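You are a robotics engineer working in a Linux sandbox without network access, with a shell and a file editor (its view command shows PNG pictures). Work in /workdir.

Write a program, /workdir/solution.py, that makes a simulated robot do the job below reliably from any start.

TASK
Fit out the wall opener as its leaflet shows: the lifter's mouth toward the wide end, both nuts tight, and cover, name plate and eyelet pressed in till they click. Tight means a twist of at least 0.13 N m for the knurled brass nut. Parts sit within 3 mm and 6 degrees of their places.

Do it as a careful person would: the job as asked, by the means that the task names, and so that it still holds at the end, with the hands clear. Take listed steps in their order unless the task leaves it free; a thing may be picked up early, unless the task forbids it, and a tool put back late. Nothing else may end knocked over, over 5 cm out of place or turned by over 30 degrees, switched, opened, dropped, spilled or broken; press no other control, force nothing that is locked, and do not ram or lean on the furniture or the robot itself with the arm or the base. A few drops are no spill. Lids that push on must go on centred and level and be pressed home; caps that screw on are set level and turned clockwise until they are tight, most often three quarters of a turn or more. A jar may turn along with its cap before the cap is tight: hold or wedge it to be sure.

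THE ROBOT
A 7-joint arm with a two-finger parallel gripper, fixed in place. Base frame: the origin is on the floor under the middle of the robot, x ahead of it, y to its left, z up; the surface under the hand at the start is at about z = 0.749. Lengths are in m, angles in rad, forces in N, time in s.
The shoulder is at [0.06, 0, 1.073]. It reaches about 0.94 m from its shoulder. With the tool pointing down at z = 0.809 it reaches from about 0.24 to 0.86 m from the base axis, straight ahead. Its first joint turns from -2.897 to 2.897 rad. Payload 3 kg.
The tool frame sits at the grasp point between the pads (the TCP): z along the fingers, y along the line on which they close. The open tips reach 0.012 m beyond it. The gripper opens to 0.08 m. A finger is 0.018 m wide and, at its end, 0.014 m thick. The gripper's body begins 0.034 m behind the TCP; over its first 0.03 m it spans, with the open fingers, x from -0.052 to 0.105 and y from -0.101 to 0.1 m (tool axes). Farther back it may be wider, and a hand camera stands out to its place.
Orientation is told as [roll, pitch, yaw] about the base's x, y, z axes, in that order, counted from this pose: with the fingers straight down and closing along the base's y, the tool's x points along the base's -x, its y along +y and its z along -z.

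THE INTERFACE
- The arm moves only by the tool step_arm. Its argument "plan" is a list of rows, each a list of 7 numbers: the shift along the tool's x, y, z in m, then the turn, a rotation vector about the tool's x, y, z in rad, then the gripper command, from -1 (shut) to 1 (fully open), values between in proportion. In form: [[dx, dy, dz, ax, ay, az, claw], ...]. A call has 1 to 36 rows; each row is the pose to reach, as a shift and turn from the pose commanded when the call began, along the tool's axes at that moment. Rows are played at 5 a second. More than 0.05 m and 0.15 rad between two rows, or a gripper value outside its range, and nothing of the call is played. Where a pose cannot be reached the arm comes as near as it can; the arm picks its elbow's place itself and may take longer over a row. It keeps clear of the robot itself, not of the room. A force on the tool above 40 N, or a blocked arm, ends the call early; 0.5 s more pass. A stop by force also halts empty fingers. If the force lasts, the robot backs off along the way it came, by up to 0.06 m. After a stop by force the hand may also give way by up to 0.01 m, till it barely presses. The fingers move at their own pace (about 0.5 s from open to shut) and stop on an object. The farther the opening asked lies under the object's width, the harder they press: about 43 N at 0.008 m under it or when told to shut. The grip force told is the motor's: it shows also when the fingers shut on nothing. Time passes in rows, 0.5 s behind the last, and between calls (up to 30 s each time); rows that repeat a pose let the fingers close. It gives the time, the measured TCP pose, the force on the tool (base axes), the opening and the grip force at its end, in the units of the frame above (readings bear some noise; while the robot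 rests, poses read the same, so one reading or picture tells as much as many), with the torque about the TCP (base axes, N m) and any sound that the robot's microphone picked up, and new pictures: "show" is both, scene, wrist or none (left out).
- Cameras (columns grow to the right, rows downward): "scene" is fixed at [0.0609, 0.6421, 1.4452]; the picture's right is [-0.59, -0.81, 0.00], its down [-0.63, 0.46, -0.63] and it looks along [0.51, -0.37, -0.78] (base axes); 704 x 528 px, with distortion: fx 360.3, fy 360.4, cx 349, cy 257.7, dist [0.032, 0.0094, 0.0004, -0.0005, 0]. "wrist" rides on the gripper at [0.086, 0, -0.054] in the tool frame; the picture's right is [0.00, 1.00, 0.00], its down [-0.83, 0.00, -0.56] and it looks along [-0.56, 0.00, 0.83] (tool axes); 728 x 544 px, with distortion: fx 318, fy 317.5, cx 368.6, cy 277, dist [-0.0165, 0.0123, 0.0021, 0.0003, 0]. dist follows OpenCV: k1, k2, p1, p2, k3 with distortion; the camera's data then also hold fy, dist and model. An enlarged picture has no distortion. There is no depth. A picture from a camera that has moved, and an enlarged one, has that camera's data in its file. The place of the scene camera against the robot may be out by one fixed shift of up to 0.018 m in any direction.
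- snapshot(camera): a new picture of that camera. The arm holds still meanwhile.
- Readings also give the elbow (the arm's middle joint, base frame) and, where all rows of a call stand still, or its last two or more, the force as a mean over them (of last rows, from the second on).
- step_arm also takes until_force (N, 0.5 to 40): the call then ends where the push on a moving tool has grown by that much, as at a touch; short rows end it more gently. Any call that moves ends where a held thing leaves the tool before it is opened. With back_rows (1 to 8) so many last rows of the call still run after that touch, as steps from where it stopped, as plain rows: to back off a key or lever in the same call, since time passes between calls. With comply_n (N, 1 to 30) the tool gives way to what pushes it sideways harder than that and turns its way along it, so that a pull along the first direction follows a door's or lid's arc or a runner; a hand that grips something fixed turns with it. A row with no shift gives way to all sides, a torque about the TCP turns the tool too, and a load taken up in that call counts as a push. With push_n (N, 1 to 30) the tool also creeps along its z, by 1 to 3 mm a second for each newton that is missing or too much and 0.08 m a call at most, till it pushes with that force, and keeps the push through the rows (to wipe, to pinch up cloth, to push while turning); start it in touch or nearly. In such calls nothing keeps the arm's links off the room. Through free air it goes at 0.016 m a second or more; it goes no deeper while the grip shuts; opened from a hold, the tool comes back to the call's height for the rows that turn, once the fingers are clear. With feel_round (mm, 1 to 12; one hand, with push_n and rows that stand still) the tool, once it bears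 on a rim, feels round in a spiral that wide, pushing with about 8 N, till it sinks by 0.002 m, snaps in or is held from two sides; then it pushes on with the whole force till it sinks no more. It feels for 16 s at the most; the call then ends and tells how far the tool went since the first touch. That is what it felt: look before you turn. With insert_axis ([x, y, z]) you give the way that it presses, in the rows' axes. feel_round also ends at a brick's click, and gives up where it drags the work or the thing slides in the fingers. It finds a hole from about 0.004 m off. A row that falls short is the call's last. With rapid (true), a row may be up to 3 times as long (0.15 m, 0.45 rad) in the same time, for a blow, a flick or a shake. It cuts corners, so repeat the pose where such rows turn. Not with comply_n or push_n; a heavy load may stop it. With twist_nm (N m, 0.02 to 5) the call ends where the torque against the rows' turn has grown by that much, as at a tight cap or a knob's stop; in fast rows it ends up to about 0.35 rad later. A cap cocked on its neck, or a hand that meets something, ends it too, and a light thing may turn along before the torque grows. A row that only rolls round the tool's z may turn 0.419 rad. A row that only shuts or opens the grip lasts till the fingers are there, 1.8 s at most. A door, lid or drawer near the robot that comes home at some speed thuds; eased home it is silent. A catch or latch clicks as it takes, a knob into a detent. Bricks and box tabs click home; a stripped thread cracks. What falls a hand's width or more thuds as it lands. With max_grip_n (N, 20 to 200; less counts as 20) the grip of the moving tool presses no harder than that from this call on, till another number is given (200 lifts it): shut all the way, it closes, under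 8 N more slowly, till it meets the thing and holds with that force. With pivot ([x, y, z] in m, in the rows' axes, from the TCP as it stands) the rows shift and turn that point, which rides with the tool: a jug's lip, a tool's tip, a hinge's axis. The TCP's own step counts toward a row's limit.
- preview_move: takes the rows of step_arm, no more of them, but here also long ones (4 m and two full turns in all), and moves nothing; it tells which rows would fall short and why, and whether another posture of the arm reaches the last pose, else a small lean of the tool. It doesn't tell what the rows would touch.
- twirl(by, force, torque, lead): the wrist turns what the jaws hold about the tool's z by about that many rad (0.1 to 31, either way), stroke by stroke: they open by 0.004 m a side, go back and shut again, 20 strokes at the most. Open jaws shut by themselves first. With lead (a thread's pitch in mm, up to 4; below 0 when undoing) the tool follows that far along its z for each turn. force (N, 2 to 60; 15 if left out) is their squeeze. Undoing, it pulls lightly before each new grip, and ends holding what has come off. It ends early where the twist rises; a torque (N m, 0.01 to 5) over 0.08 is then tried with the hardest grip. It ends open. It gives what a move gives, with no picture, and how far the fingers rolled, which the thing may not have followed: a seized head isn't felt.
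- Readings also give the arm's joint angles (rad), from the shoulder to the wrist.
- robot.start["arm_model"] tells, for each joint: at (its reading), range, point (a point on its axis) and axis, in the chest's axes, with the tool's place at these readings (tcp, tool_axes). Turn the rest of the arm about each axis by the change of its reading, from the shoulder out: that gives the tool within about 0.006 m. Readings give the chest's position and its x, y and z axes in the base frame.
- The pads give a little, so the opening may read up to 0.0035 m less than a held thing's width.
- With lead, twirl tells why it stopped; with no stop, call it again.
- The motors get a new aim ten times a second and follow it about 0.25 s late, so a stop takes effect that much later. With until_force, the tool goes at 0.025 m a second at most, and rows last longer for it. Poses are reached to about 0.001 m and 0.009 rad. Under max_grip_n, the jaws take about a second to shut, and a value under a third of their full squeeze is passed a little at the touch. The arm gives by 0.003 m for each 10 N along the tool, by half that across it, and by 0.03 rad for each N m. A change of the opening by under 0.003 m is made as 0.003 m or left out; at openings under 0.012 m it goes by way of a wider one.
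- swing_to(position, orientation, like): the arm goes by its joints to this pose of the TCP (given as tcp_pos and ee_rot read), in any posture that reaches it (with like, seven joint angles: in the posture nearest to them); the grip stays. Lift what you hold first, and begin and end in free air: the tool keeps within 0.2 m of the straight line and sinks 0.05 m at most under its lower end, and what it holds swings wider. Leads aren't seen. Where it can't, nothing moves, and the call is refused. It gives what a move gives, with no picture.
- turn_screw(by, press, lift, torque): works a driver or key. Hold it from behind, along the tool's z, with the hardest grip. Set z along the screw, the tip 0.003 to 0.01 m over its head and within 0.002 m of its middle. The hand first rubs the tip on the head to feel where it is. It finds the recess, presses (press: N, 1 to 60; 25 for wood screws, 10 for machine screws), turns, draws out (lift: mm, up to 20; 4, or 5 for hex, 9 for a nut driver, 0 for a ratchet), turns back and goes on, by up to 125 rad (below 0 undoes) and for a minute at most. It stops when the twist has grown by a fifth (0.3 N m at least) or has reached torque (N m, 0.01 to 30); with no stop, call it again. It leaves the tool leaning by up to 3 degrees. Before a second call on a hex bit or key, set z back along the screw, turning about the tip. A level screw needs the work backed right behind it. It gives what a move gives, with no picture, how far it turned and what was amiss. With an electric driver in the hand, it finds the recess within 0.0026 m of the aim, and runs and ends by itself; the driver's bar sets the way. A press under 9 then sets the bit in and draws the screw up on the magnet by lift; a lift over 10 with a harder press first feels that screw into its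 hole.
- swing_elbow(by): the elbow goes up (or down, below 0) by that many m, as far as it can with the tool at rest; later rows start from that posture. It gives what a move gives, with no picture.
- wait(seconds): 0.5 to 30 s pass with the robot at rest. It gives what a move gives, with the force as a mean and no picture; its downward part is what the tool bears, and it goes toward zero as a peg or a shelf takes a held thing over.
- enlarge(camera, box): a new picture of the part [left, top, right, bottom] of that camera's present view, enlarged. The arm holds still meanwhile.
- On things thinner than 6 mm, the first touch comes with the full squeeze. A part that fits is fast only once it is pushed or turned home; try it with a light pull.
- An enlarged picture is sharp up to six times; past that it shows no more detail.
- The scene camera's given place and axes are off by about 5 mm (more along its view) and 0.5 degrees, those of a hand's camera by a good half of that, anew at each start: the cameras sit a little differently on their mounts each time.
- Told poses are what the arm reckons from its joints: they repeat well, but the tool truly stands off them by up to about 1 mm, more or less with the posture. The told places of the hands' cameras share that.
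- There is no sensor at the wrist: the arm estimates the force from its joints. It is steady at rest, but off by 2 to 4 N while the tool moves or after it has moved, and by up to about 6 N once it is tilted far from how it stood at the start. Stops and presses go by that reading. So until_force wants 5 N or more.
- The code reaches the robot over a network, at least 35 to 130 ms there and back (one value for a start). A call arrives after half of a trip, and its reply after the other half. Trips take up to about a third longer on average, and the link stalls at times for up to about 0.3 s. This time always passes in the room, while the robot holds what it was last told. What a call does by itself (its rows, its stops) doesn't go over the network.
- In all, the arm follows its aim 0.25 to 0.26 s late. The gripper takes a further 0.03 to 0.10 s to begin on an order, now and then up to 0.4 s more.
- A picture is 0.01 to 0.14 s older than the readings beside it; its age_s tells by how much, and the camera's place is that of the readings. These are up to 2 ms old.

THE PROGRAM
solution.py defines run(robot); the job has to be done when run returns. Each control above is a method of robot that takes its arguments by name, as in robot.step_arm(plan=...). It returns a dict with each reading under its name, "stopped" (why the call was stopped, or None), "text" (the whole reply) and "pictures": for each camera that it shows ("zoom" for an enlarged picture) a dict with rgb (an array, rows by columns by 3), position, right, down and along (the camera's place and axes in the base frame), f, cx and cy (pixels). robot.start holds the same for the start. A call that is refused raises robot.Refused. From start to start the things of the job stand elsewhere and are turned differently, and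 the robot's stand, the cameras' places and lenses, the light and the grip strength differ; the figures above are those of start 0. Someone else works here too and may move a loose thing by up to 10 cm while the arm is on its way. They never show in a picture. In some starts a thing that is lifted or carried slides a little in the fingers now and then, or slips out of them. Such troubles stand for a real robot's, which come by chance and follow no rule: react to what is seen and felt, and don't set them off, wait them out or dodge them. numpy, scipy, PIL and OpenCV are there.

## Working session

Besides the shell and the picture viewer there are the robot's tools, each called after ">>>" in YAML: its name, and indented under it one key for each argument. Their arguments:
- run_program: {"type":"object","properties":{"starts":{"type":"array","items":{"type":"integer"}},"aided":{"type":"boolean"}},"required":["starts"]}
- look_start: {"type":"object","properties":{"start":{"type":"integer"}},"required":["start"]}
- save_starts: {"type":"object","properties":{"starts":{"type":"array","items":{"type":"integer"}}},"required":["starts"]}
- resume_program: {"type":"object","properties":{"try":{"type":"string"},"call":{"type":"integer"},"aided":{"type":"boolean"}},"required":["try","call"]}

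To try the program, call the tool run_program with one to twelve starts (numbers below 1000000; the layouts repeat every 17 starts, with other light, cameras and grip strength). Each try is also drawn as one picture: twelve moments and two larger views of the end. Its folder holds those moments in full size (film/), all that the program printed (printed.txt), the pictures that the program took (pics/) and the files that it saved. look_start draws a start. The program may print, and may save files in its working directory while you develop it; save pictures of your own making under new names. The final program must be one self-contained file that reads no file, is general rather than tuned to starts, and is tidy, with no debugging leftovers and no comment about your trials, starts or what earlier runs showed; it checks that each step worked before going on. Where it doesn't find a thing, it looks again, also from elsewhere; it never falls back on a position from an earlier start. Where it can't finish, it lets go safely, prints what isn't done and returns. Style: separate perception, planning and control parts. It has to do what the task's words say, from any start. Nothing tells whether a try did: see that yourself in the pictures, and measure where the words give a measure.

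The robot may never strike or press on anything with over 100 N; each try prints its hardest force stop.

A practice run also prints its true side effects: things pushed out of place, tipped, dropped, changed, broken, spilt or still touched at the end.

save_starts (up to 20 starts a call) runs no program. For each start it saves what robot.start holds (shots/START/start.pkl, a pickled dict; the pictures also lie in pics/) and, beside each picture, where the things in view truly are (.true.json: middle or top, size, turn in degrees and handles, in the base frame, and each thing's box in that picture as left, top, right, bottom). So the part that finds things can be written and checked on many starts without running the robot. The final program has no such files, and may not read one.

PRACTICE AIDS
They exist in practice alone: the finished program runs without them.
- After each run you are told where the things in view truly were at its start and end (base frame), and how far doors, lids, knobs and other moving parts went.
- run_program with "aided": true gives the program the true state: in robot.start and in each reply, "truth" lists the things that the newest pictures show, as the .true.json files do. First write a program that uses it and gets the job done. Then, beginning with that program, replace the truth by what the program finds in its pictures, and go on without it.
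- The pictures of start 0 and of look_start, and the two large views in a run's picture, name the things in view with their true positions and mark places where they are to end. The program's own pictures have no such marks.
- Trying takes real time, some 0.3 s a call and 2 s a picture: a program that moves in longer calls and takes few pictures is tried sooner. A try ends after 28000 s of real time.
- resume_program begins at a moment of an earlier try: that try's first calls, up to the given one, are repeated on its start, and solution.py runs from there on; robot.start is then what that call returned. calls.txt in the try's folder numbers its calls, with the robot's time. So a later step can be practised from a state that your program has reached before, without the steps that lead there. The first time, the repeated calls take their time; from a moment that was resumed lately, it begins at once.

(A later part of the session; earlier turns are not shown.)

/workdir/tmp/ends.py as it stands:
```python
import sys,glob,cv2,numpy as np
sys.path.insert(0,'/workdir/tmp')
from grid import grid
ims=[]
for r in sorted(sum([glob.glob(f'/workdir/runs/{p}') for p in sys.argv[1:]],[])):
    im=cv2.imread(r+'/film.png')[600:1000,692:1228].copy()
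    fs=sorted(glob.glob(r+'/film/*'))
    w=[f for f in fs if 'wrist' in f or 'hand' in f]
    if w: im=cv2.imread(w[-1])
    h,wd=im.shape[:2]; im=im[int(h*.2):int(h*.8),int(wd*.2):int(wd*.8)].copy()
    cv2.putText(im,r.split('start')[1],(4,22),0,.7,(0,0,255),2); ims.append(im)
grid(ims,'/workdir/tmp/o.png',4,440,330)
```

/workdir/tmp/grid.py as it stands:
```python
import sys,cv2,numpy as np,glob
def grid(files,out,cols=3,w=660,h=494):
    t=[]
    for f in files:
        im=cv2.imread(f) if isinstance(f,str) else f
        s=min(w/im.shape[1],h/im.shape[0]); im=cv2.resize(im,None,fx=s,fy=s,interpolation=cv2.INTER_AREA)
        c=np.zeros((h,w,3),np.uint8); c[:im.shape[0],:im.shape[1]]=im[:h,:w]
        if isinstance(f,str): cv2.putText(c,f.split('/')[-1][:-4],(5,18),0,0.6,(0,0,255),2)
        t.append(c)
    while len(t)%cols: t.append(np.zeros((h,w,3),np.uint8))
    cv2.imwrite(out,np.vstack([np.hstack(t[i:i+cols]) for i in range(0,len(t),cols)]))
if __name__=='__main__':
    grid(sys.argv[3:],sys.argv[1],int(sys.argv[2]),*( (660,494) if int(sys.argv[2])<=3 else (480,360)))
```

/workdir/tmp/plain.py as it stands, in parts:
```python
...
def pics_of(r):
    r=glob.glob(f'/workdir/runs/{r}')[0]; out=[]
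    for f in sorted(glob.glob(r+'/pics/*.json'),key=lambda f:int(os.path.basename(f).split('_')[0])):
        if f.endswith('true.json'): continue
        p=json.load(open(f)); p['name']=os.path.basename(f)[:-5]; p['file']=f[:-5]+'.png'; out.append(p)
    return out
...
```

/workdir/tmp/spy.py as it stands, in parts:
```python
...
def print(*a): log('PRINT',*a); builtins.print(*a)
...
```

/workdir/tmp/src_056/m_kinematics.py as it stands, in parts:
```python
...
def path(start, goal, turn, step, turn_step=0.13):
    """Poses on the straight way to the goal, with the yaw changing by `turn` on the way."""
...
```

View /workdir/tmp/o.png

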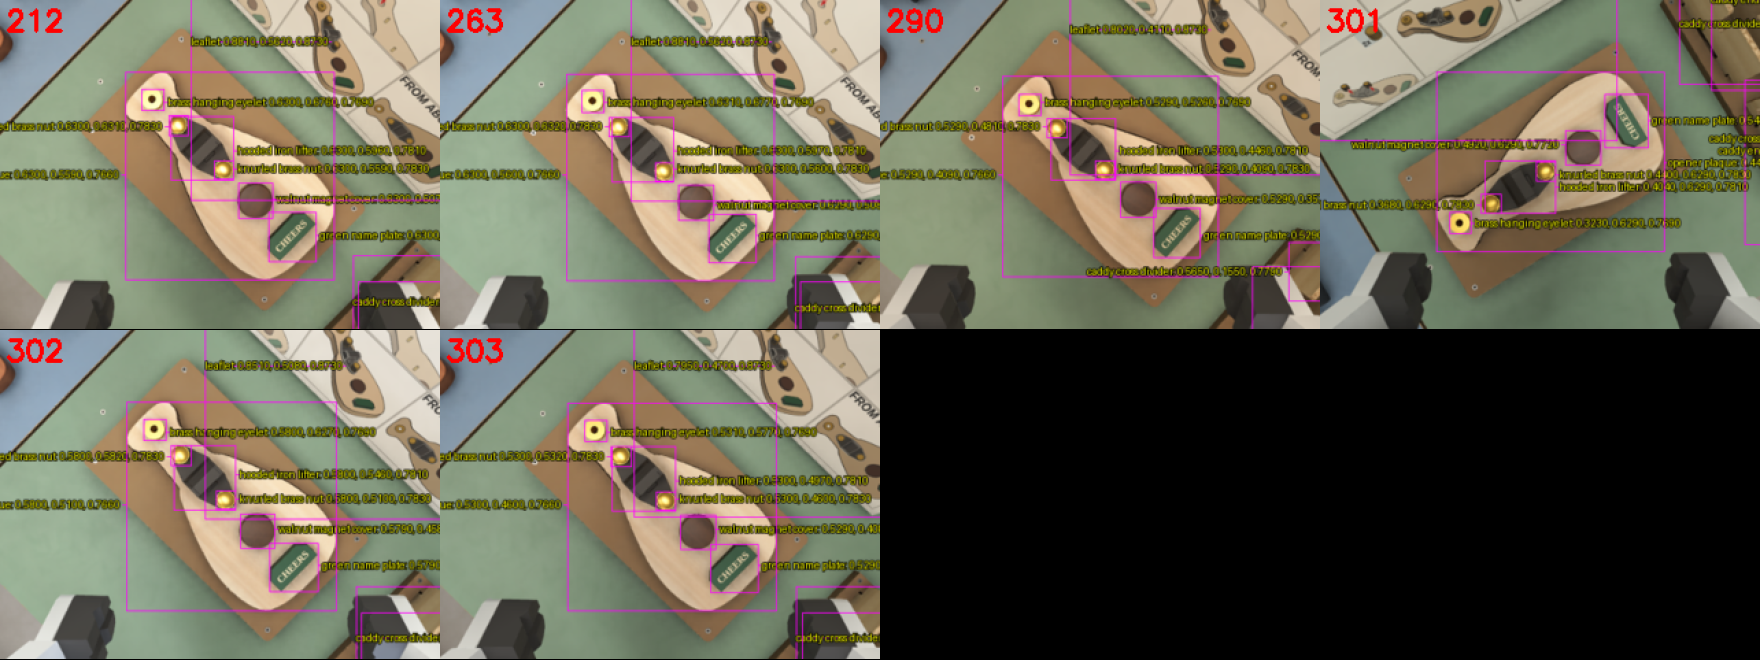

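>>> run_program:
  starts: [304,305,306,307,308,309,310,311]

```text
start 304: the program ran to its end; ended at 982 s after 418 calls; force stops 0; side effects: none; picture: runs/057_start304/film.png
truly, at the start (base frame, m): pot magnet middle [0.196, 0.675, 0.745], turned 7.0 degrees; hooded iron lifter middle [0.209, 0.452, 0.752], turned 137.0 degrees; walnut magnet cover middle [0.546, 0.496, 0.748], turned -96.0 degrees; green name plate middle [0.397, 0.465, 0.747], turned -12.0 degrees; brass hanging eyelet middle [0.295, 0.533, 0.748], turned 48.0 degrees; knurled brass nut middle [0.448, 0.493, 0.748], turned -21.0 degrees; knurled brass nut middle [0.343, 0.459, 0.748], turned -55.0 degrees; round balm tin middle [-0.015, 0.485, 0.754], turned 0.0 degrees; blue fixings pack middle [0.07, 0.485, 0.755], turned -5.0 degrees; brown carton back bottom flap middle [-0.195, 0.506, 0.751], turned to 0.0 degrees (shut 90.0, open 0.0); cherry pocket opener middle [0.025, 0.585, 0.749], turned 3.0 degrees; brown carton back wall middle [-0.195, 0.59, 0.751], turned to 178.0 degrees (shut 90.0, open 0.0); shipping label middle [0.01, 0.705, 0.815], turned 0.0 degrees
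truly, at the end (base frame, m): hooded iron lifter middle [0.353, 0.68, 0.781], turned 0.0 degrees; walnut magnet cover middle [0.442, 0.679, 0.772], turned -77.0 degrees; green name plate middle [0.498, 0.679, 0.771], turned 0.0 degrees; brass hanging eyelet middle [0.273, 0.68, 0.769], turned 59.0 degrees; knurled brass nut middle [0.318, 0.679, 0.783], turned -123.0 degrees; knurled brass nut middle [0.39, 0.679, 0.783], turned -6.0 degrees; opener plaque middle [0.39, 0.679, 0.766], turned 0.0 degrees; caddy end panel middle [0.645, 0.535, 0.808], turned 90.0 degrees; caddy cross divider middle [0.645, 0.715, 0.779], turned 90.0 degrees; leaflet middle [0.387, 0.967, 0.873], turned 4.0 degrees; caddy end panel middle [0.69, 0.693, 0.808], turned 90.0 degrees; caddy cross divider middle [0.69, 0.513, 0.779], turned 90.0 degrees; shipping label middle [0.01, 0.705, 0.815], turned 0.0 degrees
truly, parts that move: brown carton back bottom flap turns from 90 (shut) to 0 (open) degrees: 0 at the start, 0 to 0 on the way, 0 at the end; brown carton back wall turns from 90 (shut) to 0 (open) degrees: 178 at the start, 178 to 178 on the way, 178 at the end; brown carton right bottom flap turns from 90 (shut) to 0 (open) degrees: -0 at the start, -0 to -0 on the way, -0 at the end; brown carton right wall turns from 90 (shut) to 0 (open) degrees: 2 at the start, 2 to 2 on the way, 2 at the end; brown carton right top flap turns from 90 (shut) to 0 (open) degrees: -0 at the start, -0 to -0 on the way, -0 at the end
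Setback: the fingers did not close on the eyelet.
The wall opener is fitted out.

start 305: the program ran to its end; ended at 1026 s after 440 calls; force stops 0; side effects: none; picture: runs/057_start305/film.png
truly, at the start (base frame, m): pot magnet middle [0.453, 0.586, 0.745], turned 89.0 degrees; hooded iron lifter middle [0.372, 0.643, 0.752], turned 127.0 degrees; walnut magnet cover middle [0.346, 0.392, 0.748], turned 22.0 degrees; green name plate middle [0.401, 0.522, 0.747], turned 143.0 degrees; brass hanging eyelet middle [0.452, 0.693, 0.748], turned 76.0 degrees; knurled brass nut middle [0.52, 0.702, 0.748], turned 50.0 degrees; knurled brass nut middle [0.433, 0.359, 0.748], turned -25.0 degrees; caddy end panel middle [0.435, 0.255, 0.808], turned 0.0 degrees; caddy cross divider middle [0.413, 0.21, 0.779], turned 0.0 degrees
truly, at the end (base frame, m): hooded iron lifter middle [0.579, 0.546, 0.781], turned -91.0 degrees; walnut magnet cover middle [0.579, 0.458, 0.772], turned 10.0 degrees; green name plate middle [0.579, 0.402, 0.771], turned -90.0 degrees; brass hanging eyelet middle [0.579, 0.627, 0.769], turned 94.0 degrees; knurled brass nut middle [0.579, 0.582, 0.783], turned 32.0 degrees; knurled brass nut middle [0.579, 0.51, 0.783], turned -176.0 degrees; opener plaque middle [0.579, 0.51, 0.766], turned -90.0 degrees; caddy end panel middle [0.435, 0.255, 0.808], turned 0.0 degrees; caddy cross divider middle [0.615, 0.255, 0.779], turned 0.0 degrees; leaflet middle [0.834, 0.514, 0.873], turned -94.0 degrees; caddy end panel middle [0.593, 0.21, 0.808], turned 0.0 degrees; caddy cross divider middle [0.413, 0.21, 0.779], turned 0.0 degrees; pine slat middle [0.5, 0.166, 0.758], turned -90.0 degrees
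truly, parts that move: brown carton right wall turns from 90 (shut) to 0 (open) degrees: 2 at the start, 2 to 2 on the way, 2 at the end; brown carton right bottom flap turns from 90 (shut) to 0 (open) degrees: -0 at the start, -0 to -0 on the way, -0 at the end; brown carton right top flap turns from 90 (shut) to 0 (open) degrees: -0 at the start, -0 to -0 on the way, -0 at the end
Setback: the magnet slipped out of the fingers.
Setback: the lifter slipped out of the fingers.
The wall opener is fitted out.

start 306: the program ran to its end; ended at 931 s after 394 calls; force stops 0; side effects: none; picture: runs/057_start306/film.png
truly, at the start (base frame, m): pot magnet middle [0.297, 0.403, 0.745], turned 110.0 degrees; hooded iron lifter middle [0.341, 0.674, 0.752], turned -149.0 degrees; walnut magnet cover middle [0.304, 0.31, 0.748], turned -168.0 degrees; green name plate middle [0.412, 0.479, 0.747], turned -25.0 degrees; brass hanging eyelet middle [0.355, 0.506, 0.748], turned 86.0 degrees; knurled brass nut middle [0.372, 0.36, 0.748], turned -114.0 degrees; knurled brass nut middle [0.356, 0.45, 0.748], turned 123.0 degrees; caddy end panel middle [0.385, 0.205, 0.808], turned 0.0 degrees; caddy cross divider middle [0.363, 0.16, 0.779], turned 0.0 degrees
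truly, at the end (base frame, m): hooded iron lifter middle [0.529, 0.497, 0.781], turned -90.0 degrees; walnut magnet cover middle [0.529, 0.408, 0.772], turned -176.0 degrees; green name plate middle [0.529, 0.352, 0.771], turned -90.0 degrees; brass hanging eyelet middle [0.529, 0.577, 0.769], turned 94.0 degrees; knurled brass nut middle [0.529, 0.46, 0.783], turned -125.0 degrees; knurled brass nut middle [0.529, 0.532, 0.783], turned 112.0 degrees; opener plaque middle [0.529, 0.46, 0.766], turned -90.0 degrees; caddy end panel middle [0.385, 0.205, 0.808], turned 0.0 degrees; caddy cross divider middle [0.565, 0.205, 0.779], turned 0.0 degrees; leaflet middle [0.792, 0.459, 0.873], turned -88.0 degrees; caddy end panel middle [0.543, 0.16, 0.808], turned 0.0 degrees; caddy cross divider middle [0.363, 0.16, 0.779], turned 0.0 degrees; pine slat middle [0.45, 0.116, 0.758], turned -90.0 degrees
truly, parts that move: brown carton right bottom flap turns from 90 (shut) to 0 (open) degrees: -0 at the start, -0 to -0 on the way, -0 at the end; brown carton right wall turns from 90 (shut) to 0 (open) degrees: 2 at the start, 2 to 2 on the way, 2 at the end; brown carton back bottom flap turns from 90 (shut) to 0 (open) degrees: 0 at the start, 0 to 0 on the way, 0 at the end
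Setback: the cover slipped out of the fingers.
The wall opener is fitted out.

start 307: the program ran to its end; ended at 1106 s after 467 calls; force stops 0; side effects: none; picture: runs/057_start307/film.png
truly, at the start (base frame, m): pot magnet middle [0.563, 0.623, 0.745], turned -34.0 degrees; hooded iron lifter middle [0.363, 0.464, 0.752], turned 94.0 degrees; walnut magnet cover middle [0.303, 0.205, 0.748], turned -74.0 degrees; green name plate middle [0.313, 0.357, 0.747], turned -136.0 degrees; brass hanging eyelet middle [0.375, 0.341, 0.748], turned -110.0 degrees; knurled brass nut middle [0.288, 0.267, 0.748], turned 139.0 degrees; knurled brass nut middle [0.383, 0.215, 0.748], turned 27.0 degrees; caddy end panel middle [0.385, 0.155, 0.808], turned 0.0 degrees; caddy cross divider middle [0.363, 0.11, 0.779], turned 0.0 degrees; opener plaque middle [0.53, 0.41, 0.766], turned -90.0 degrees; pine slat middle [0.45, 0.066, 0.758], turned -90.0 degrees; caddy end panel middle [0.543, 0.11, 0.808], turned 0.0 degrees; caddy cross divider middle [0.565, 0.155, 0.779], turned 0.0 degrees
truly, at the end (base frame, m): hooded iron lifter middle [0.529, 0.447, 0.781], turned -90.0 degrees; walnut magnet cover middle [0.529, 0.358, 0.772], turned -74.0 degrees; green name plate middle [0.529, 0.302, 0.771], turned -90.0 degrees; brass hanging eyelet middle [0.529, 0.527, 0.769], turned -99.0 degrees; knurled brass nut middle [0.529, 0.482, 0.783], turned -85.0 degrees; knurled brass nut middle [0.529, 0.41, 0.783], turned 147.0 degrees; opener plaque middle [0.529, 0.41, 0.766], turned -90.0 degrees; caddy end panel middle [0.385, 0.155, 0.808], turned 0.0 degrees; caddy cross divider middle [0.565, 0.155, 0.779], turned 0.0 degrees;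 leaflet middle [0.801, 0.411, 0.873], turned -91.0 degrees; caddy end panel middle [0.543, 0.11, 0.808], turned 0.0 degrees; caddy cross divider middle [0.363, 0.11, 0.779], turned 0.0 degrees; pine slat middle [0.45, 0.066, 0.758], turned -90.0 degrees
truly, parts that move: brown carton right top flap turns from 90 (shut) to 0 (open) degrees: -0 at the start, -0 to -0 on the way, -0 at the end; brown carton right wall turns from 90 (shut) to 0 (open) degrees: 2 at the start, 2 to 2 on the way, 2 at the end
Setback: the fingers did not close on the nut.
Setback: the nut slipped out of the fingers.
The wall opener is fitted out.

start 308: the program ran to its end; ended at 894 s after 371 calls; force stops 0; side effects: none; picture: runs/057_start308/film.png
truly, at the start (base frame, m): pot magnet middle [0.366, 0.325, 0.745], turned 72.0 degrees; hooded iron lifter middle [0.355, 0.597, 0.752], turned 91.0 degrees; walnut magnet cover middle [0.301, 0.311, 0.748], turned -80.0 degrees; green name plate middle [0.306, 0.434, 0.747], turned 157.0 degrees; brass hanging eyelet middle [0.313, 0.503, 0.748], turned 115.0 degrees; knurled brass nut middle [0.366, 0.463, 0.748], turned -105.0 degrees; knurled brass nut middle [0.41, 0.513, 0.748], turned -4.0 degrees; caddy end panel middle [0.385, 0.205, 0.808], turned 0.0 degrees; caddy cross divider middle [0.363, 0.16, 0.779], turned 0.0 degrees; caddy end panel middle [0.543, 0.16, 0.808], turned 0.0 degrees; caddy cross divider middle [0.565, 0.205, 0.779], turned 0.0 degrees; pine slat middle [0.45, 0.116, 0.758], turned -90.0 degrees; opener plaque middle [0.53, 0.46, 0.766], turned -90.0 degrees; pine slat middle [0.45, 0.078, 0.758], turned -90.0 degrees; pine slat middle [0.45, 0.041, 0.758], turned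 -90.0 degrees
truly, at the end (base frame, m): hooded iron lifter middle [0.53, 0.496, 0.781], turned -90.0 degrees; walnut magnet cover middle [0.529, 0.408, 0.772], turned -92.0 degrees; green name plate middle [0.529, 0.352, 0.771], turned -90.0 degrees; brass hanging eyelet middle [0.53, 0.577, 0.769], turned 102.0 degrees; knurled brass nut middle [0.53, 0.532, 0.783], turned -120.0 degrees; knurled brass nut middle [0.53, 0.46, 0.783], turned -97.0 degrees; opener plaque middle [0.53, 0.46, 0.766], turned -90.0 degrees; caddy end panel middle [0.385, 0.205, 0.808], turned 0.0 degrees; caddy cross divider middle [0.565, 0.205, 0.779], turned 0.0 degrees; leaflet middle [0.791, 0.468, 0.873], turned -90.0 degrees; caddy end panel middle [0.543, 0.16, 0.808], turned 0.0 degrees; caddy cross divider middle [0.363, 0.16, 0.779], turned 0.0 degrees; pine slat middle [0.45, 0.116, 0.758], turned -90.0 degrees
truly, parts that move: brown carton right bottom flap turns from 90 (shut) to 0 (open) degrees: -0 at the start, -0 to -0 on the way, -0 at the end; brown carton right wall turns from 90 (shut) to 0 (open) degrees: 2 at the start, 2 to 2 on the way, 2 at the end
The wall opener is fitted out.

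start 309: the program ran to its end; ended at 1082 s after 429 calls; force stops 0; side effects: none; picture: runs/057_start309/film.png
truly, at the start (base frame, m): pot magnet middle [0.507, 0.27, 0.745], turned -89.0 degrees; hooded iron lifter middle [0.459, 0.665, 0.752], turned -120.0 degrees; walnut magnet cover middle [0.49, 0.457, 0.748], turned 90.0 degrees; green name plate middle [0.456, 0.351, 0.747], turned -168.0 degrees; brass hanging eyelet middle [0.476, 0.578, 0.748], turned 47.0 degrees; knurled brass nut middle [0.426, 0.573, 0.748], turned -95.0 degrees; knurled brass nut middle [0.395, 0.322, 0.748], turned -36.0 degrees
truly, at the end (base frame, m): hooded iron lifter middle [0.629, 0.496, 0.781], turned -91.0 degrees; walnut magnet cover middle [0.629, 0.408, 0.772], turned 78.0 degrees; green name plate middle [0.629, 0.352, 0.771], turned -90.0 degrees; brass hanging eyelet middle [0.629, 0.577, 0.769], turned -1.0 degrees; knurled brass nut middle [0.629, 0.532, 0.783], turned -110.0 degrees; knurled brass nut middle [0.629, 0.46, 0.783], turned -16.0 degrees; opener plaque middle [0.629, 0.46, 0.766], turned -90.0 degrees; caddy end panel middle [0.485, 0.205, 0.808], turned 0.0 degrees; caddy cross divider middle [0.665, 0.205, 0.779], turned 0.0 degrees; caddy end panel middle [0.643, 0.16, 0.808], turned 0.0 degrees; leaflet middle [0.923, 0.467, 0.873], turned -89.0 degrees; caddy cross divider middle [0.463, 0.16, 0.779], turned 0.0 degrees; pine slat middle [0.55, 0.115, 0.758], turned -90.0 degrees
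truly, parts that move: brown carton right bottom flap turns from 90 (shut) to 0 (open) degrees: -0 at the start, -0 to -0 on the way, -0 at the end; brown carton right wall turns from 90 (shut) to 0 (open) degrees: 2 at the start, 2 to 2 on the way, 2 at the end; brown carton back bottom flap turns from 90 (shut) to 0 (open) degrees: 0 at the start, 0 to 0 on the way, 0 at the end; brown carton right top flap turns from 90 (shut) to 0 (open) degrees: -0 at the start, -0 to -0 on the way, -0 at the end
Setback: the name plate is no longer where it was.
Setback: the lifter is not in its seat.
The wall opener is fitted out.

start 310: the program ran to its end; ended at 1082 s after 420 calls; force stops 0; side effects: none; picture: runs/057_start310/film.png
truly, at the start (base frame, m): pot magnet middle [0.553, 0.342, 0.745], turned 153.0 degrees; hooded iron lifter middle [0.366, 0.555, 0.752], turned -90.0 degrees; walnut magnet cover middle [0.546, 0.42, 0.748], turned -163.0 degrees; green name plate middle [0.44, 0.4, 0.747], turned -135.0 degrees; brass hanging eyelet middle [0.441, 0.67, 0.748], turned -147.0 degrees; knurled brass nut middle [0.46, 0.483, 0.748], turned 150.0 degrees; knurled brass nut middle [0.629, 0.349, 0.748], turned 80.0 degrees; caddy end panel middle [0.693, 0.276, 0.808], turned 45.0 degrees; caddy cross divider middle [0.709, 0.228, 0.779], turned 45.0 degrees; pine slat middle [0.802, 0.258, 0.758], turned -45.0 degrees
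truly, at the end (base frame, m): hooded iron lifter middle [0.59, 0.585, 0.781], turned -46.0 degrees; walnut magnet cover middle [0.651, 0.522, 0.772], turned 176.0 degrees; green name plate middle [0.69, 0.482, 0.771], turned -46.0 degrees; brass hanging eyelet middle [0.533, 0.642, 0.769], turned 150.0 degrees; knurled brass nut middle [0.615, 0.559, 0.783], turned 172.0 degrees; knurled brass nut middle [0.564, 0.61, 0.783], turned -108.0 degrees; opener plaque middle [0.615, 0.559, 0.766], turned -46.0 degrees; caddy end panel middle [0.693, 0.276, 0.808], turned 45.0 degrees; leaflet middle [0.805, 0.749, 0.873], turned -45.0 degrees; caddy cross divider middle [0.82, 0.403, 0.779], turned 45.0 degrees; caddy end panel middle [0.837, 0.356, 0.808], turned 45.0 degrees; caddy cross divider middle [0.709, 0.228, 0.779], turned 45.0 degrees
truly, parts that move: brown carton right bottom flap turns from 90 (shut) to 0 (open) degrees: -0 at the start, -0 to -0 on the way, -0 at the end; brown carton right top flap turns from 90 (shut) to 0 (open) degrees: -0 at the start, -0 to -0 on the way, -0 at the end; brown carton right wall turns from 90 (shut) to 0 (open) degrees: 2 at the start, 2 to 2 on the way, 2 at the end; brown carton back bottom flap turns from 90 (shut) to 0 (open) degrees: 0 at the start, 0 to 0 on the way, 0 at the end
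Setback: the name plate is no longer where it was.
The wall opener is fitted out.

start 311: the program ran to its end; ended at 1007 s after 413 calls; force stops 0; side effects: none; picture: runs/057_start311/film.png
truly, at the start (base frame, m): pot magnet middle [0.306, 0.406, 0.745], turned -86.0 degrees; hooded iron lifter middle [0.304, 0.52, 0.752], turned -65.0 degrees; walnut magnet cover middle [0.31, 0.349, 0.748], turned 126.0 degrees; green name plate middle [0.352, 0.626, 0.747], turned -55.0 degrees; brass hanging eyelet middle [0.388, 0.465, 0.748], turned 23.0 degrees; knurled brass nut middle [0.367, 0.412, 0.748], turned 69.0 degrees; knurled brass nut middle [0.395, 0.369, 0.748], turned -157.0 degrees; caddy end panel middle [0.385, 0.255, 0.808], turned 0.0 degrees; caddy cross divider middle [0.363, 0.21, 0.779], turned 0.0 degrees; caddy end panel middle [0.543, 0.21, 0.808], turned 0.0 degrees; pine slat middle [0.45, 0.128, 0.758], turned -90.0 degrees; pine slat middle [0.45, 0.166, 0.758], turned -90.0 degrees; pine slat middle [0.45, 0.091, 0.758], turned -90.0 degrees; walnut slat middle [0.45, 0.053, 0.758], turned -90.0 degrees; walnut slat middle [0.45, 0.016, 0.758], turned -90.0 degrees; pine slat middle [0.45, -0.022, 0.758], turned -90.0 degrees
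truly, at the end (base frame, m): hooded iron lifter middle [0.529, 0.546, 0.781], turned -91.0 degrees; walnut magnet cover middle [0.529, 0.458, 0.772], turned 114.0 degrees; green name plate middle [0.529, 0.402, 0.771], turned -90.0 degrees; brass hanging eyelet middle [0.529, 0.627, 0.769], turned 17.0 degrees; knurled brass nut middle [0.529, 0.582, 0.783], turned 64.0 degrees; knurled brass nut middle [0.529, 0.51, 0.783], turned 51.0 degrees; opener plaque middle [0.529, 0.51, 0.766], turned -90.0 degrees; caddy end panel middle [0.385, 0.255, 0.808], turned 0.0 degrees; caddy cross divider middle [0.565, 0.255, 0.779], turned 0.0 degrees; leaflet middle [0.789, 0.514, 0.873], turned -89.0 degrees; caddy end panel middle [0.543, 0.21, 0.808], turned 0.0 degrees; caddy cross divider middle [0.363, 0.21, 0.779], turned 0.0 degrees; pine slat middle [0.45, 0.166, 0.758], turned -90.0 degrees
Setback: the eyelet is no longer where it was.
The wall opener is fitted out.
```

```bash
cd /workdir; python tmp/ends.py '057_*'; cat tmp/plain.py; ls runs/057_start309 runs/057_start309/pics | head -30; grep -n -i -E "stop|sound|thud|click" runs/057_start309/calls.txt | head -30; sed -n 1,5p runs/057_start309/calls.txt
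```

```text
exec(open('/workdir/tmp/lib.py').read())
def pics_of(r):
    r=glob.glob(f'/workdir/runs/{r}')[0]; out=[]
    for f in sorted(glob.glob(r+'/pics/*.json'),key=lambda f:int(os.path.basename(f).split('_')[0])):
        if f.endswith('true.json'): continue
        p=json.load(open(f)); p['name']=os.path.basename(f)[:-5]; p['file']=f[:-5]+'.png'; out.append(p)
    return out
def rgb(p):
    if 'rgb' not in p: p['rgb']=cv2.imread(p['file'])[...,::-1].copy()
    return p
TOLD=np.eye(4); TOLD[:3,3]=[0.086,0,-0.054]
runs/057_start309:
calls.txt
film
film.png
pics
printed.txt
solution.py

runs/057_start309/pics:
000_scene.json
000_scene.png
000_wrist.json
000_wrist.png
001_scene.json
001_scene.png
004_zoom.json
004_zoom.png
006_wrist.json
006_wrist.png
008_wrist.json
008_wrist.png
010_wrist.json
010_wrist.png
013_wrist.json
013_wrist.png
015_wrist.json
015_wrist.png
017_wrist.json
017_wrist.png
019_wrist.json
1 0.1 s snapshot
2 5.8 s swing_to
3 5.9 s enlarge
4 7.1 s swing_to
5 7.2 s snapshot
```

View /workdir/tmp/o.png

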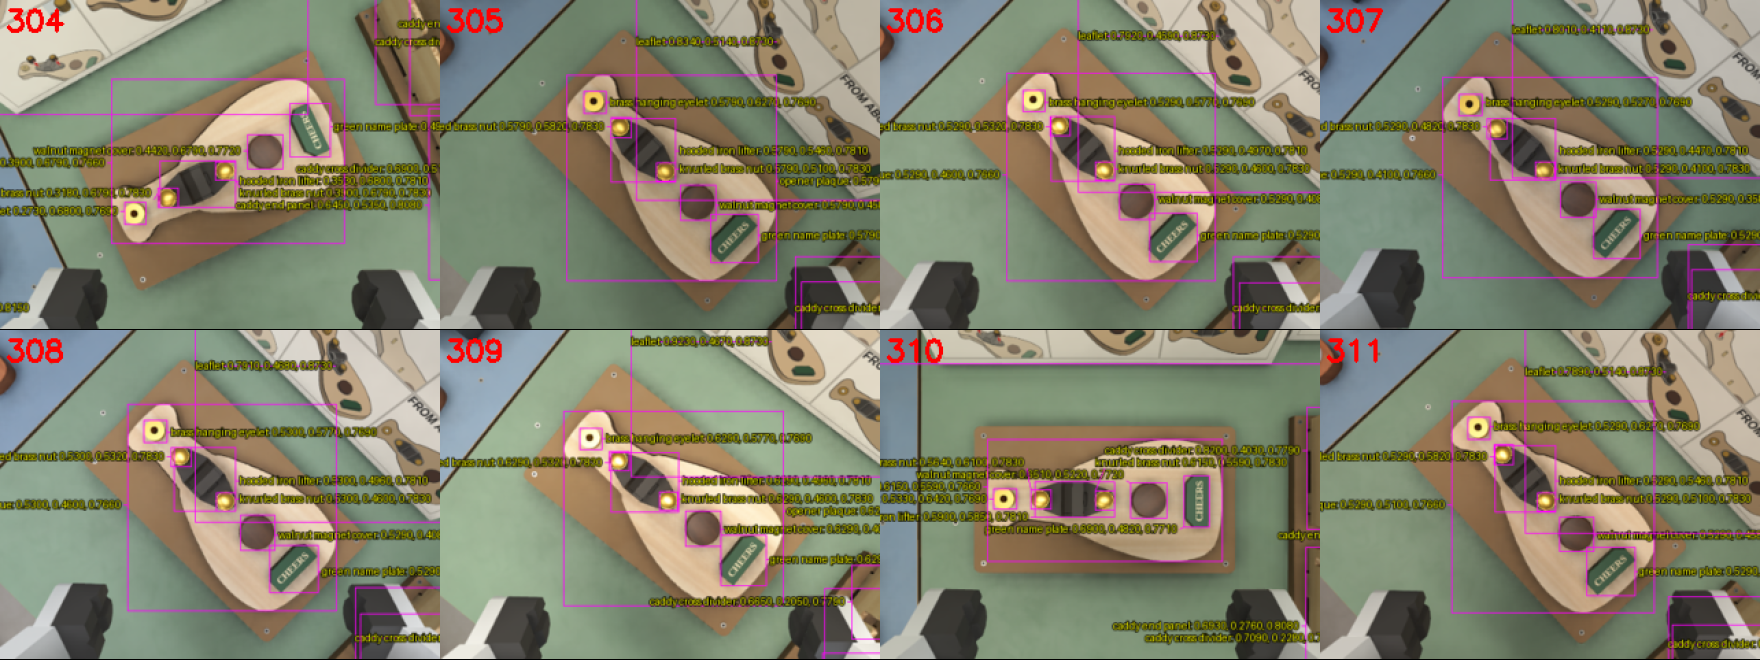

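```bash
cd /workdir; python - <<'E'
exec(open('tmp/plain.py').read())
import sys; sys.path.insert(0,'tmp')
from grid import grid
P=pics_of('057_start309')
print([p['name'] for p in P])
Z=[p for p in P if 'zoom' in p['name']]
ims=[]
for p in Z[-24:]:
    im=cv2.imread(p['file']); cv2.putText(im,p['name'],(4,40),0,1.4,(0,0,255),3); ims.append(im)
grid(ims,'/workdir/tmp/o.png',6,300,225)
E
```

```text
['000_wrist', '000_scene', '001_scene', '004_zoom', '006_wrist', '008_wrist', '010_wrist', '013_wrist', '015_wrist', '017_wrist', '019_wrist', '022_wrist', '024_wrist', '027_wrist', '028_zoom', '033_zoom', '040_zoom', '046_zoom', '051_wrist', '052_zoom', '057_zoom', '064_zoom', '070_zoom', '074_wrist', '075_zoom', '080_zoom', '089_zoom', '092_wrist', '095_zoom', '097_zoom', '099_zoom', '102_zoom', '105_zoom', '107_zoom', '110_zoom', '112_zoom', '115_zoom', '117_zoom', '119_zoom', '121_zoom', '125_zoom', '127_zoom', '129_zoom', '132_zoom', '134_zoom', '137_zoom', '139_zoom', '141_zoom', '146_zoom', '151_zoom', '159_zoom', '164_wrist', '166_wrist', '167_zoom', '172_zoom', '177_zoom', '185_zoom', '189_wrist', '190_zoom', '195_zoom', '200_zoom', '206_zoom', '212_zoom', '219_zoom', '223_wrist', '224_zoom', '228_zoom', '233_zoom', '242_zoom', '247_zoom', '363_zoom', '367_wrist', '368_zoom', '373_zoom', '378_zoom', '385_zoom', '390_zoom', '476_zoom']
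```

View /workdir/tmp/o.png

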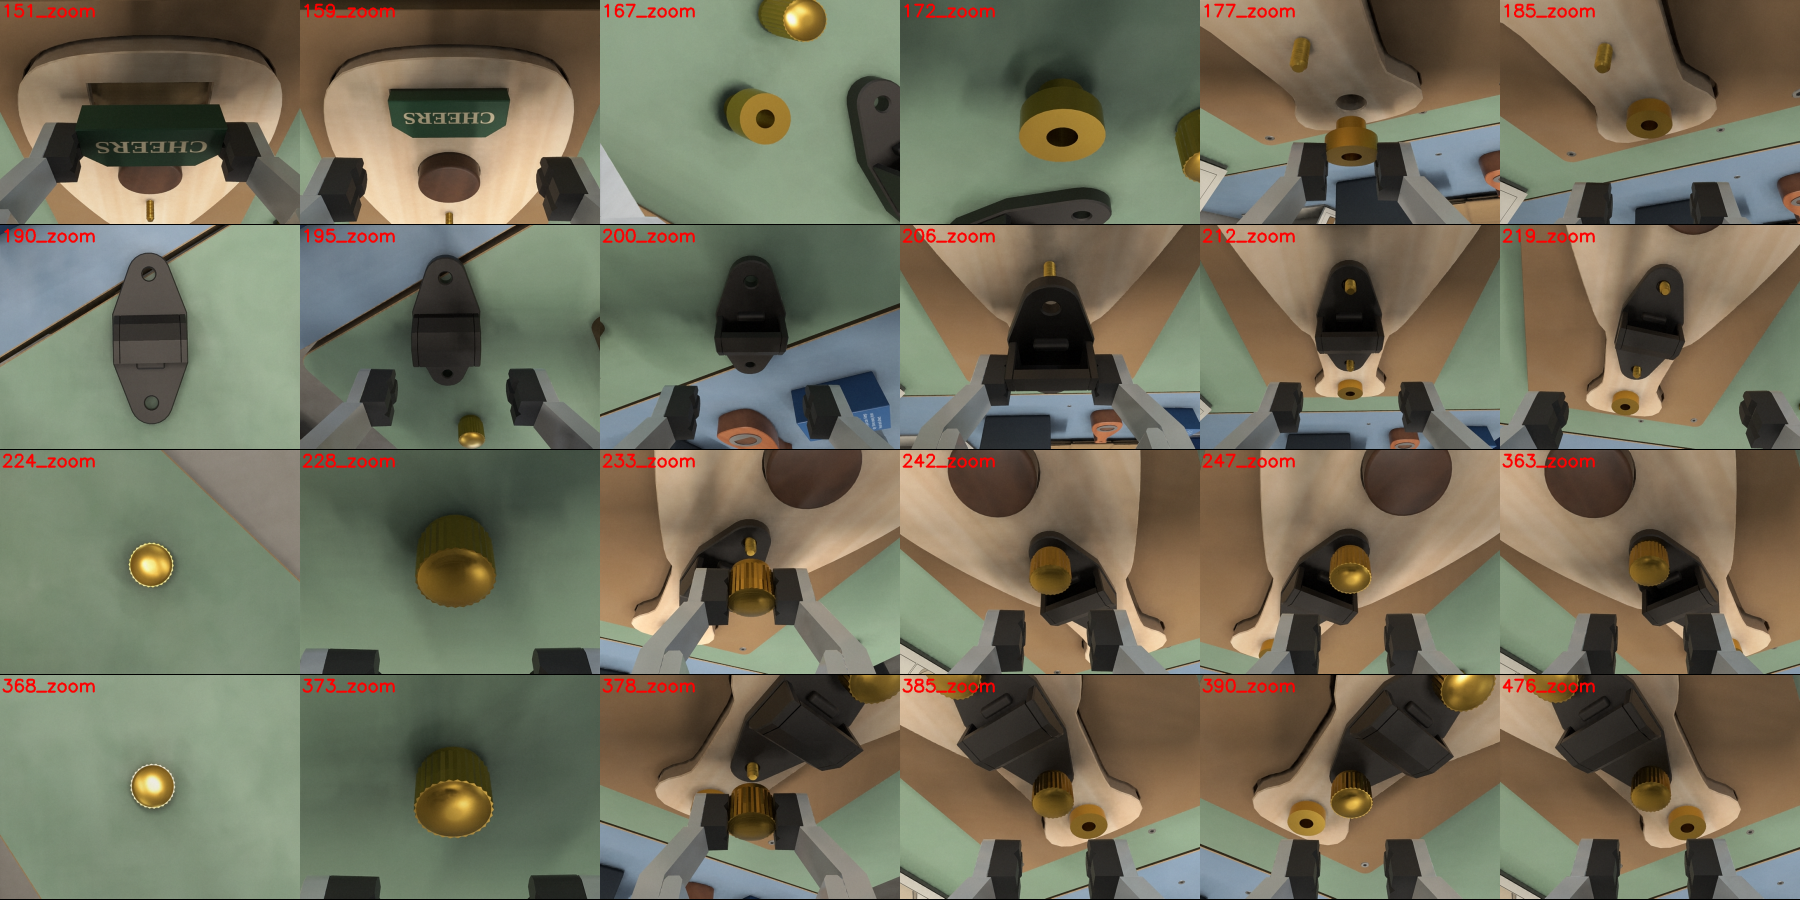

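```bash
cd /workdir; sed -n 80,200p src/h_bench.py; cat tmp/lib.py; cat runs/057_start309/pics/212_zoom.json
```

```text
    def forget(self, sighting):
        self.loose = [other for other in self.loose if other is not sighting]

    def accept(self, kind, match, least):
        """Match all kinds of this one's colour; returns the sighting if it wins with a good enough score."""
        found = [match(rival) for rival in KINDS if rival.colour == kind.colour]
        log('confirm', [(s.kind.name, s.pose[:3, 3].round(4).tolist(), round(yaw_of(s.pose) / DEG), round(tilt_of(s.pose) / DEG), round(float(s.edges), 2), round(float(s.colour), 2)) for s in found])  #DEV
        best = max(found, key=lambda sighting: sighting.close_score)
        keep('confirm', kind=best.kind.name, pose=best.pose, score=best.score, plaque=self.plaque)  #DEV
        if self.is_fitted(kind, best.middle):
            return None
        if best.close_score < least:
            near = (np.abs(apply(inverse(self.plaque), best.middle)[:2]) < (0.2, 0.28)).all()
            self.doubtful += [best] * bool(near and best.tumbled and best.colour > 0.75)
            return None
        self.loose = [best] + [other for other in self.loose if not overlap(other, best)]
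        return best if best.kind is kind else None

    def confirm(self, view, sighting, span, least):
        """The part as a close view shows it near an earlier sighting, or None if it is not there."""
        place = sighting.pose[:3, 3]
        self.forget(sighting)
        return self.accept(sighting.kind,
                           lambda kind: match_part(view, kind, place, span, 0.8 * MM, self.colour), least)

    def suspects(self, view, kind, point):
        """Places near a point where a view shows something of a part's colour, the nearest first.
        Last comes the place where the part was left, as tilted metal takes on other colours."""
        places = colour_places(view, self.plaque, kind, self.colour)
        places.sort(key=lambda place: np.linalg.norm(place - point))
        places += [self.left_at[kind]] if kind in self.left_at else []
        return [place for place in places
                if np.linalg.norm(place - point) < 0.2 and not self.is_fitted(kind, place)]

    def identify(self, views, seat, middle, least):
        """The part for a seat, however it lies near a point, or None if it is not there to be taken."""
        keep('study', kind=seat.kind.name, middle=middle, count=len(views), plaque=self.plaque, colour=self.colour, seated=[s.name for s in self.seated])  #DEV
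        sighting = self.accept(seat.kind, lambda kind: find_tumbled(views, kind, middle, self.colour), least)
        if sighting is None or self.is_inside(seat, sighting.pose):
            return None
        if not seat.kind.shows_top and sighting.pose[:3, 2] @ self.tops.get(seat.kind, UP) < 0:
            sighting.pose = sighting.pose @ pose_of(2 * seat.kind.middle, roll=np.pi)
        x, y, z = sighting.pose[:3, 3]
        ground = ground_height(self.plaque, (x, y, z))
        if tilt_of(sighting.pose) < 5 * DEG and abs(z - ground) < 3.5 * MM:
            sighting.pose, sighting.tumbled = pose_of((x, y, ground), yaw_of(sighting.pose)), False
        return sighting

    def note_left(self, kind, pose):
        """Note that a part left the fingers at this pose: where to look for it, and which way its top faced.
        One that was left nearly on edge and falls over is taken to have fallen top up."""
        x, y, z = apply(pose, kind.middle)
        self.loose.append(Sighting(kind, pose_of((x, y, self.table()), yaw_of(pose))))
        self.left_at[kind] = np.array([x, y, ground_height(self.plaque, (x, y, z))])
        self.tops[kind] = pose[:3, 2] + 0.35 * UP

    def find_at(self, view, seat):
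        """The pose of the part in a seat, as a close view shows it, or None if the seat is empty."""
        sighting = find_seated(view, seat, self.plaque, self.colour)
        keep('seated', seat=seat.name, pose=sighting.pose, score=sighting.score, plaque=self.plaque)  #DEV
        return sighting.pose if sighting.score > LIKELY else None

    def height(self, pose):
        """How high a pose is over the plaque's top."""
        return pose[2, 3] - self.plaque[2, 3]

    def is_fitted(self, kind, point):
        """Whether something of a kind's colour at this point is a part that is already on the plaque."""
        return any(flat_distance(pose_of(point), seat.pose(self.plaque, 0)) < 17 * MM
                   for seat in self.seated if seat.kind.colour == kind.colour)

    def is_inside(self, seat, pose):
        """Whether a part has entered its seat, so that pulling at it might lift the plaque."""
        return (flat_distance(pose, seat.pose(self.plaque, 0)) < 4 * MM and tilt_of(pose) < 6 * DEG
                and self.height(pose) < seat.mouth - 1 * MM)

    def is_home(self, seat, pose):
        return self.height(pose) < seat.home + 2.5 * MM and tilt_of(pose) < 4 * DEG

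    def note_standing(self, shots, sightings):
        """Map what is neither the jig nor a part, from groups of overhead views side by side."""
        points = np.vstack([standing_points(views, self.table()) for views in shots])
        points = without_ghosts(points, sum(shots, []), self.colour)
        local = apply(inverse(self.plaque), points)
        known = (np.abs(local[:, :2]) < (np.abs(JIG_OUTLINE).max(0) + 12) * MM).all(1)
        for sighting in sightings:
            offsets = points[:, :2] - sighting.pose[:2, 3]
            known |= np.linalg.norm(offsets, axis=1) < sighting.kind.radius + 10 * MM
        self.standing = points[~known | (points[:, 2] > self.table() + 60 * MM)]

    def terrain(self, target=None):
        """The height map. The part that is to be taken is left out, or has no margin if it is tumbled."""
        things = [(shape, pose, 1 * MM) for shape, pose in self.fitted()]
        things += [(other.kind.shape, other.pose, 2 * MM) for other in self.loose
                   if other is not target and (other.tumbled or other.pose[2, 3] < self.table() + 5 * MM)]
        standing = self.standing
        if target is not None:
            offsets = standing - target.middle
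            standing = standing[np.linalg.norm(offsets, axis=1) > target.kind.radius + 8 * MM]
            things += [(target.kind.shape, target.pose, 0.0)] * target.tumbled
        return Terrain(self.plaque, standing, things)
import sys,glob,pickle,json,os; sys.path.insert(0,'/workdir/tmp')
for _f in sorted(glob.glob('/workdir/src/[a-y]_*.py')): exec(compile(open(_f).read(),_f,'exec'))
from grid import grid
def keep(*a,**k): pass
def log(*a): pass
def draw(v,shape,pose,col=(0,0,255),im=None):
    im=v.rgb[...,::-1].copy() if im is None else im
    rows,px,n,s=v.edges(shape,inverse(v.pose)@pose)
    for p in px: cv2.circle(im,tuple(np.round(p*16).astype(int)),20,col,-1,cv2.LINE_AA,4)
    return im
np.set_printoptions(suppress=True,linewidth=170)
def hand(d): r,p,y=d['o']['ee_rot']; return pose_of(d['o']['tcp_pos'],y,p,r)
def load(r):
    r=r if r.startswith('runs') else glob.glob(f'/workdir/runs/{r}')[0]
    if os.path.exists(r+'/data.pkl'): Z=pickle.load(open(r+'/data.pkl','rb'))
    else:
        Z=dict(data=[]); f=open(r+'/stream.pkl','rb')
        while True:
            try: x=pickle.load(f)
            except Exception: break
            if x[0]=='start': Z['start']=x[1]
            elif x[0]=='pic': Z['data'].append(x[1])
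            else: Z['data'][-1].setdefault('kept',{})[x[1]]=x[2]
    for d in Z['data']: d['pic']['rgb']=cv2.imdecode(d['pic']['rgb'],1)
    return Z['data'],Z['start']
NAMES={'pot magnet':'magnet','walnut magnet cover':'cover','green name plate':'name plate','brass hanging eyelet':'eyelet','hooded iron lifter':'lifter','knurled brass nut':'nut'}
def mount_of(D,s):
    d=[d for d in D if d['pic']['f']>400 and d['cam']=='wrist'][0]
    m=inverse(hand(dict(o=s)))@told_pose(s['pictures']['wrist']); v=View(d['pic'],m)
    F,sc=search_pose(v,FINGER_MARKS,[np.eye(4)],shift_grid(np.eye(3),[7*MM]*3,0.7*MM),0.7*MM)
    F,su=fit_pose([v],FINGER_MARKS,F,[2*MM]*3+[AIM_ERROR]*3)
    return inverse(F)@m,su
def wview(d,m): H=hand(d); return View(d['pic'],H@m,[(finger_shape(d['o']['finger_gap']),H)])
def truth_plaque(D):
    t=[t for d in D for t in d['truth'] or [] if t['name']=='opener plaque'][0]; return pose_of((*t['centre'][:2],0.7688),t['yaw']*DEG)
def rebuild(r):
    D,s=load(r); m,su=mount_of(D,s)
    V=[wview(d,m) for d in D if d['pic']['f']<400 and d['cam']=='wrist'][:9]; shots=[V[0:3],V[3:6],V[6:9]]
    b=Bench(); sc=s['pictures']['scene']; b.plaque=b.guess_plaque(View(sc,told_pose(sc)))[1]; c=b.measure_plaque(V,inverse(m)[:3,3]); m=m@c
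    for v in V: v.pose=v.pose@c
    sg=[x for vs in (shots[1],shots[0],shots[2]) for x in b.note_parts(vs[0])]
    b.note_standing(shots,sg)
    return D,s,m,b,Kinematics(s)
def show_terrain(T,out):
    h=(np.clip((T.heights-T.table)/0.08,0,1)*255).astype(np.uint8)
    im=cv2.applyColorMap(cv2.resize(h[300:2100,300:2100],None,fx=.5,fy=.5,interpolation=cv2.INTER_NEAREST),cv2.COLORMAP_TURBO)[::-1]
    if out: cv2.imwrite(out,im)
    return im
def small(r):
    Z=pickle.load(open(f'/workdir/tmp/small/{r}/data.pkl','rb'))
    for d in Z['data']: d['pic']['rgb']=cv2.imdecode(d['pic']['rgb'],1)
    return Z['data'],Z['start']
SMALL=sorted(os.listdir('/workdir/tmp/small'))
{"position": [0.6305, 0.4025, 0.8724], "right": [-1.0, 0.0066, 0.001], "down": [0.0056, 0.7447, 0.6674], "along": [0.0038, 0.6674, -0.7448], "f": 484.2, "cx": 359.0, "cy": 234.4, "age_s": 0.019}
```

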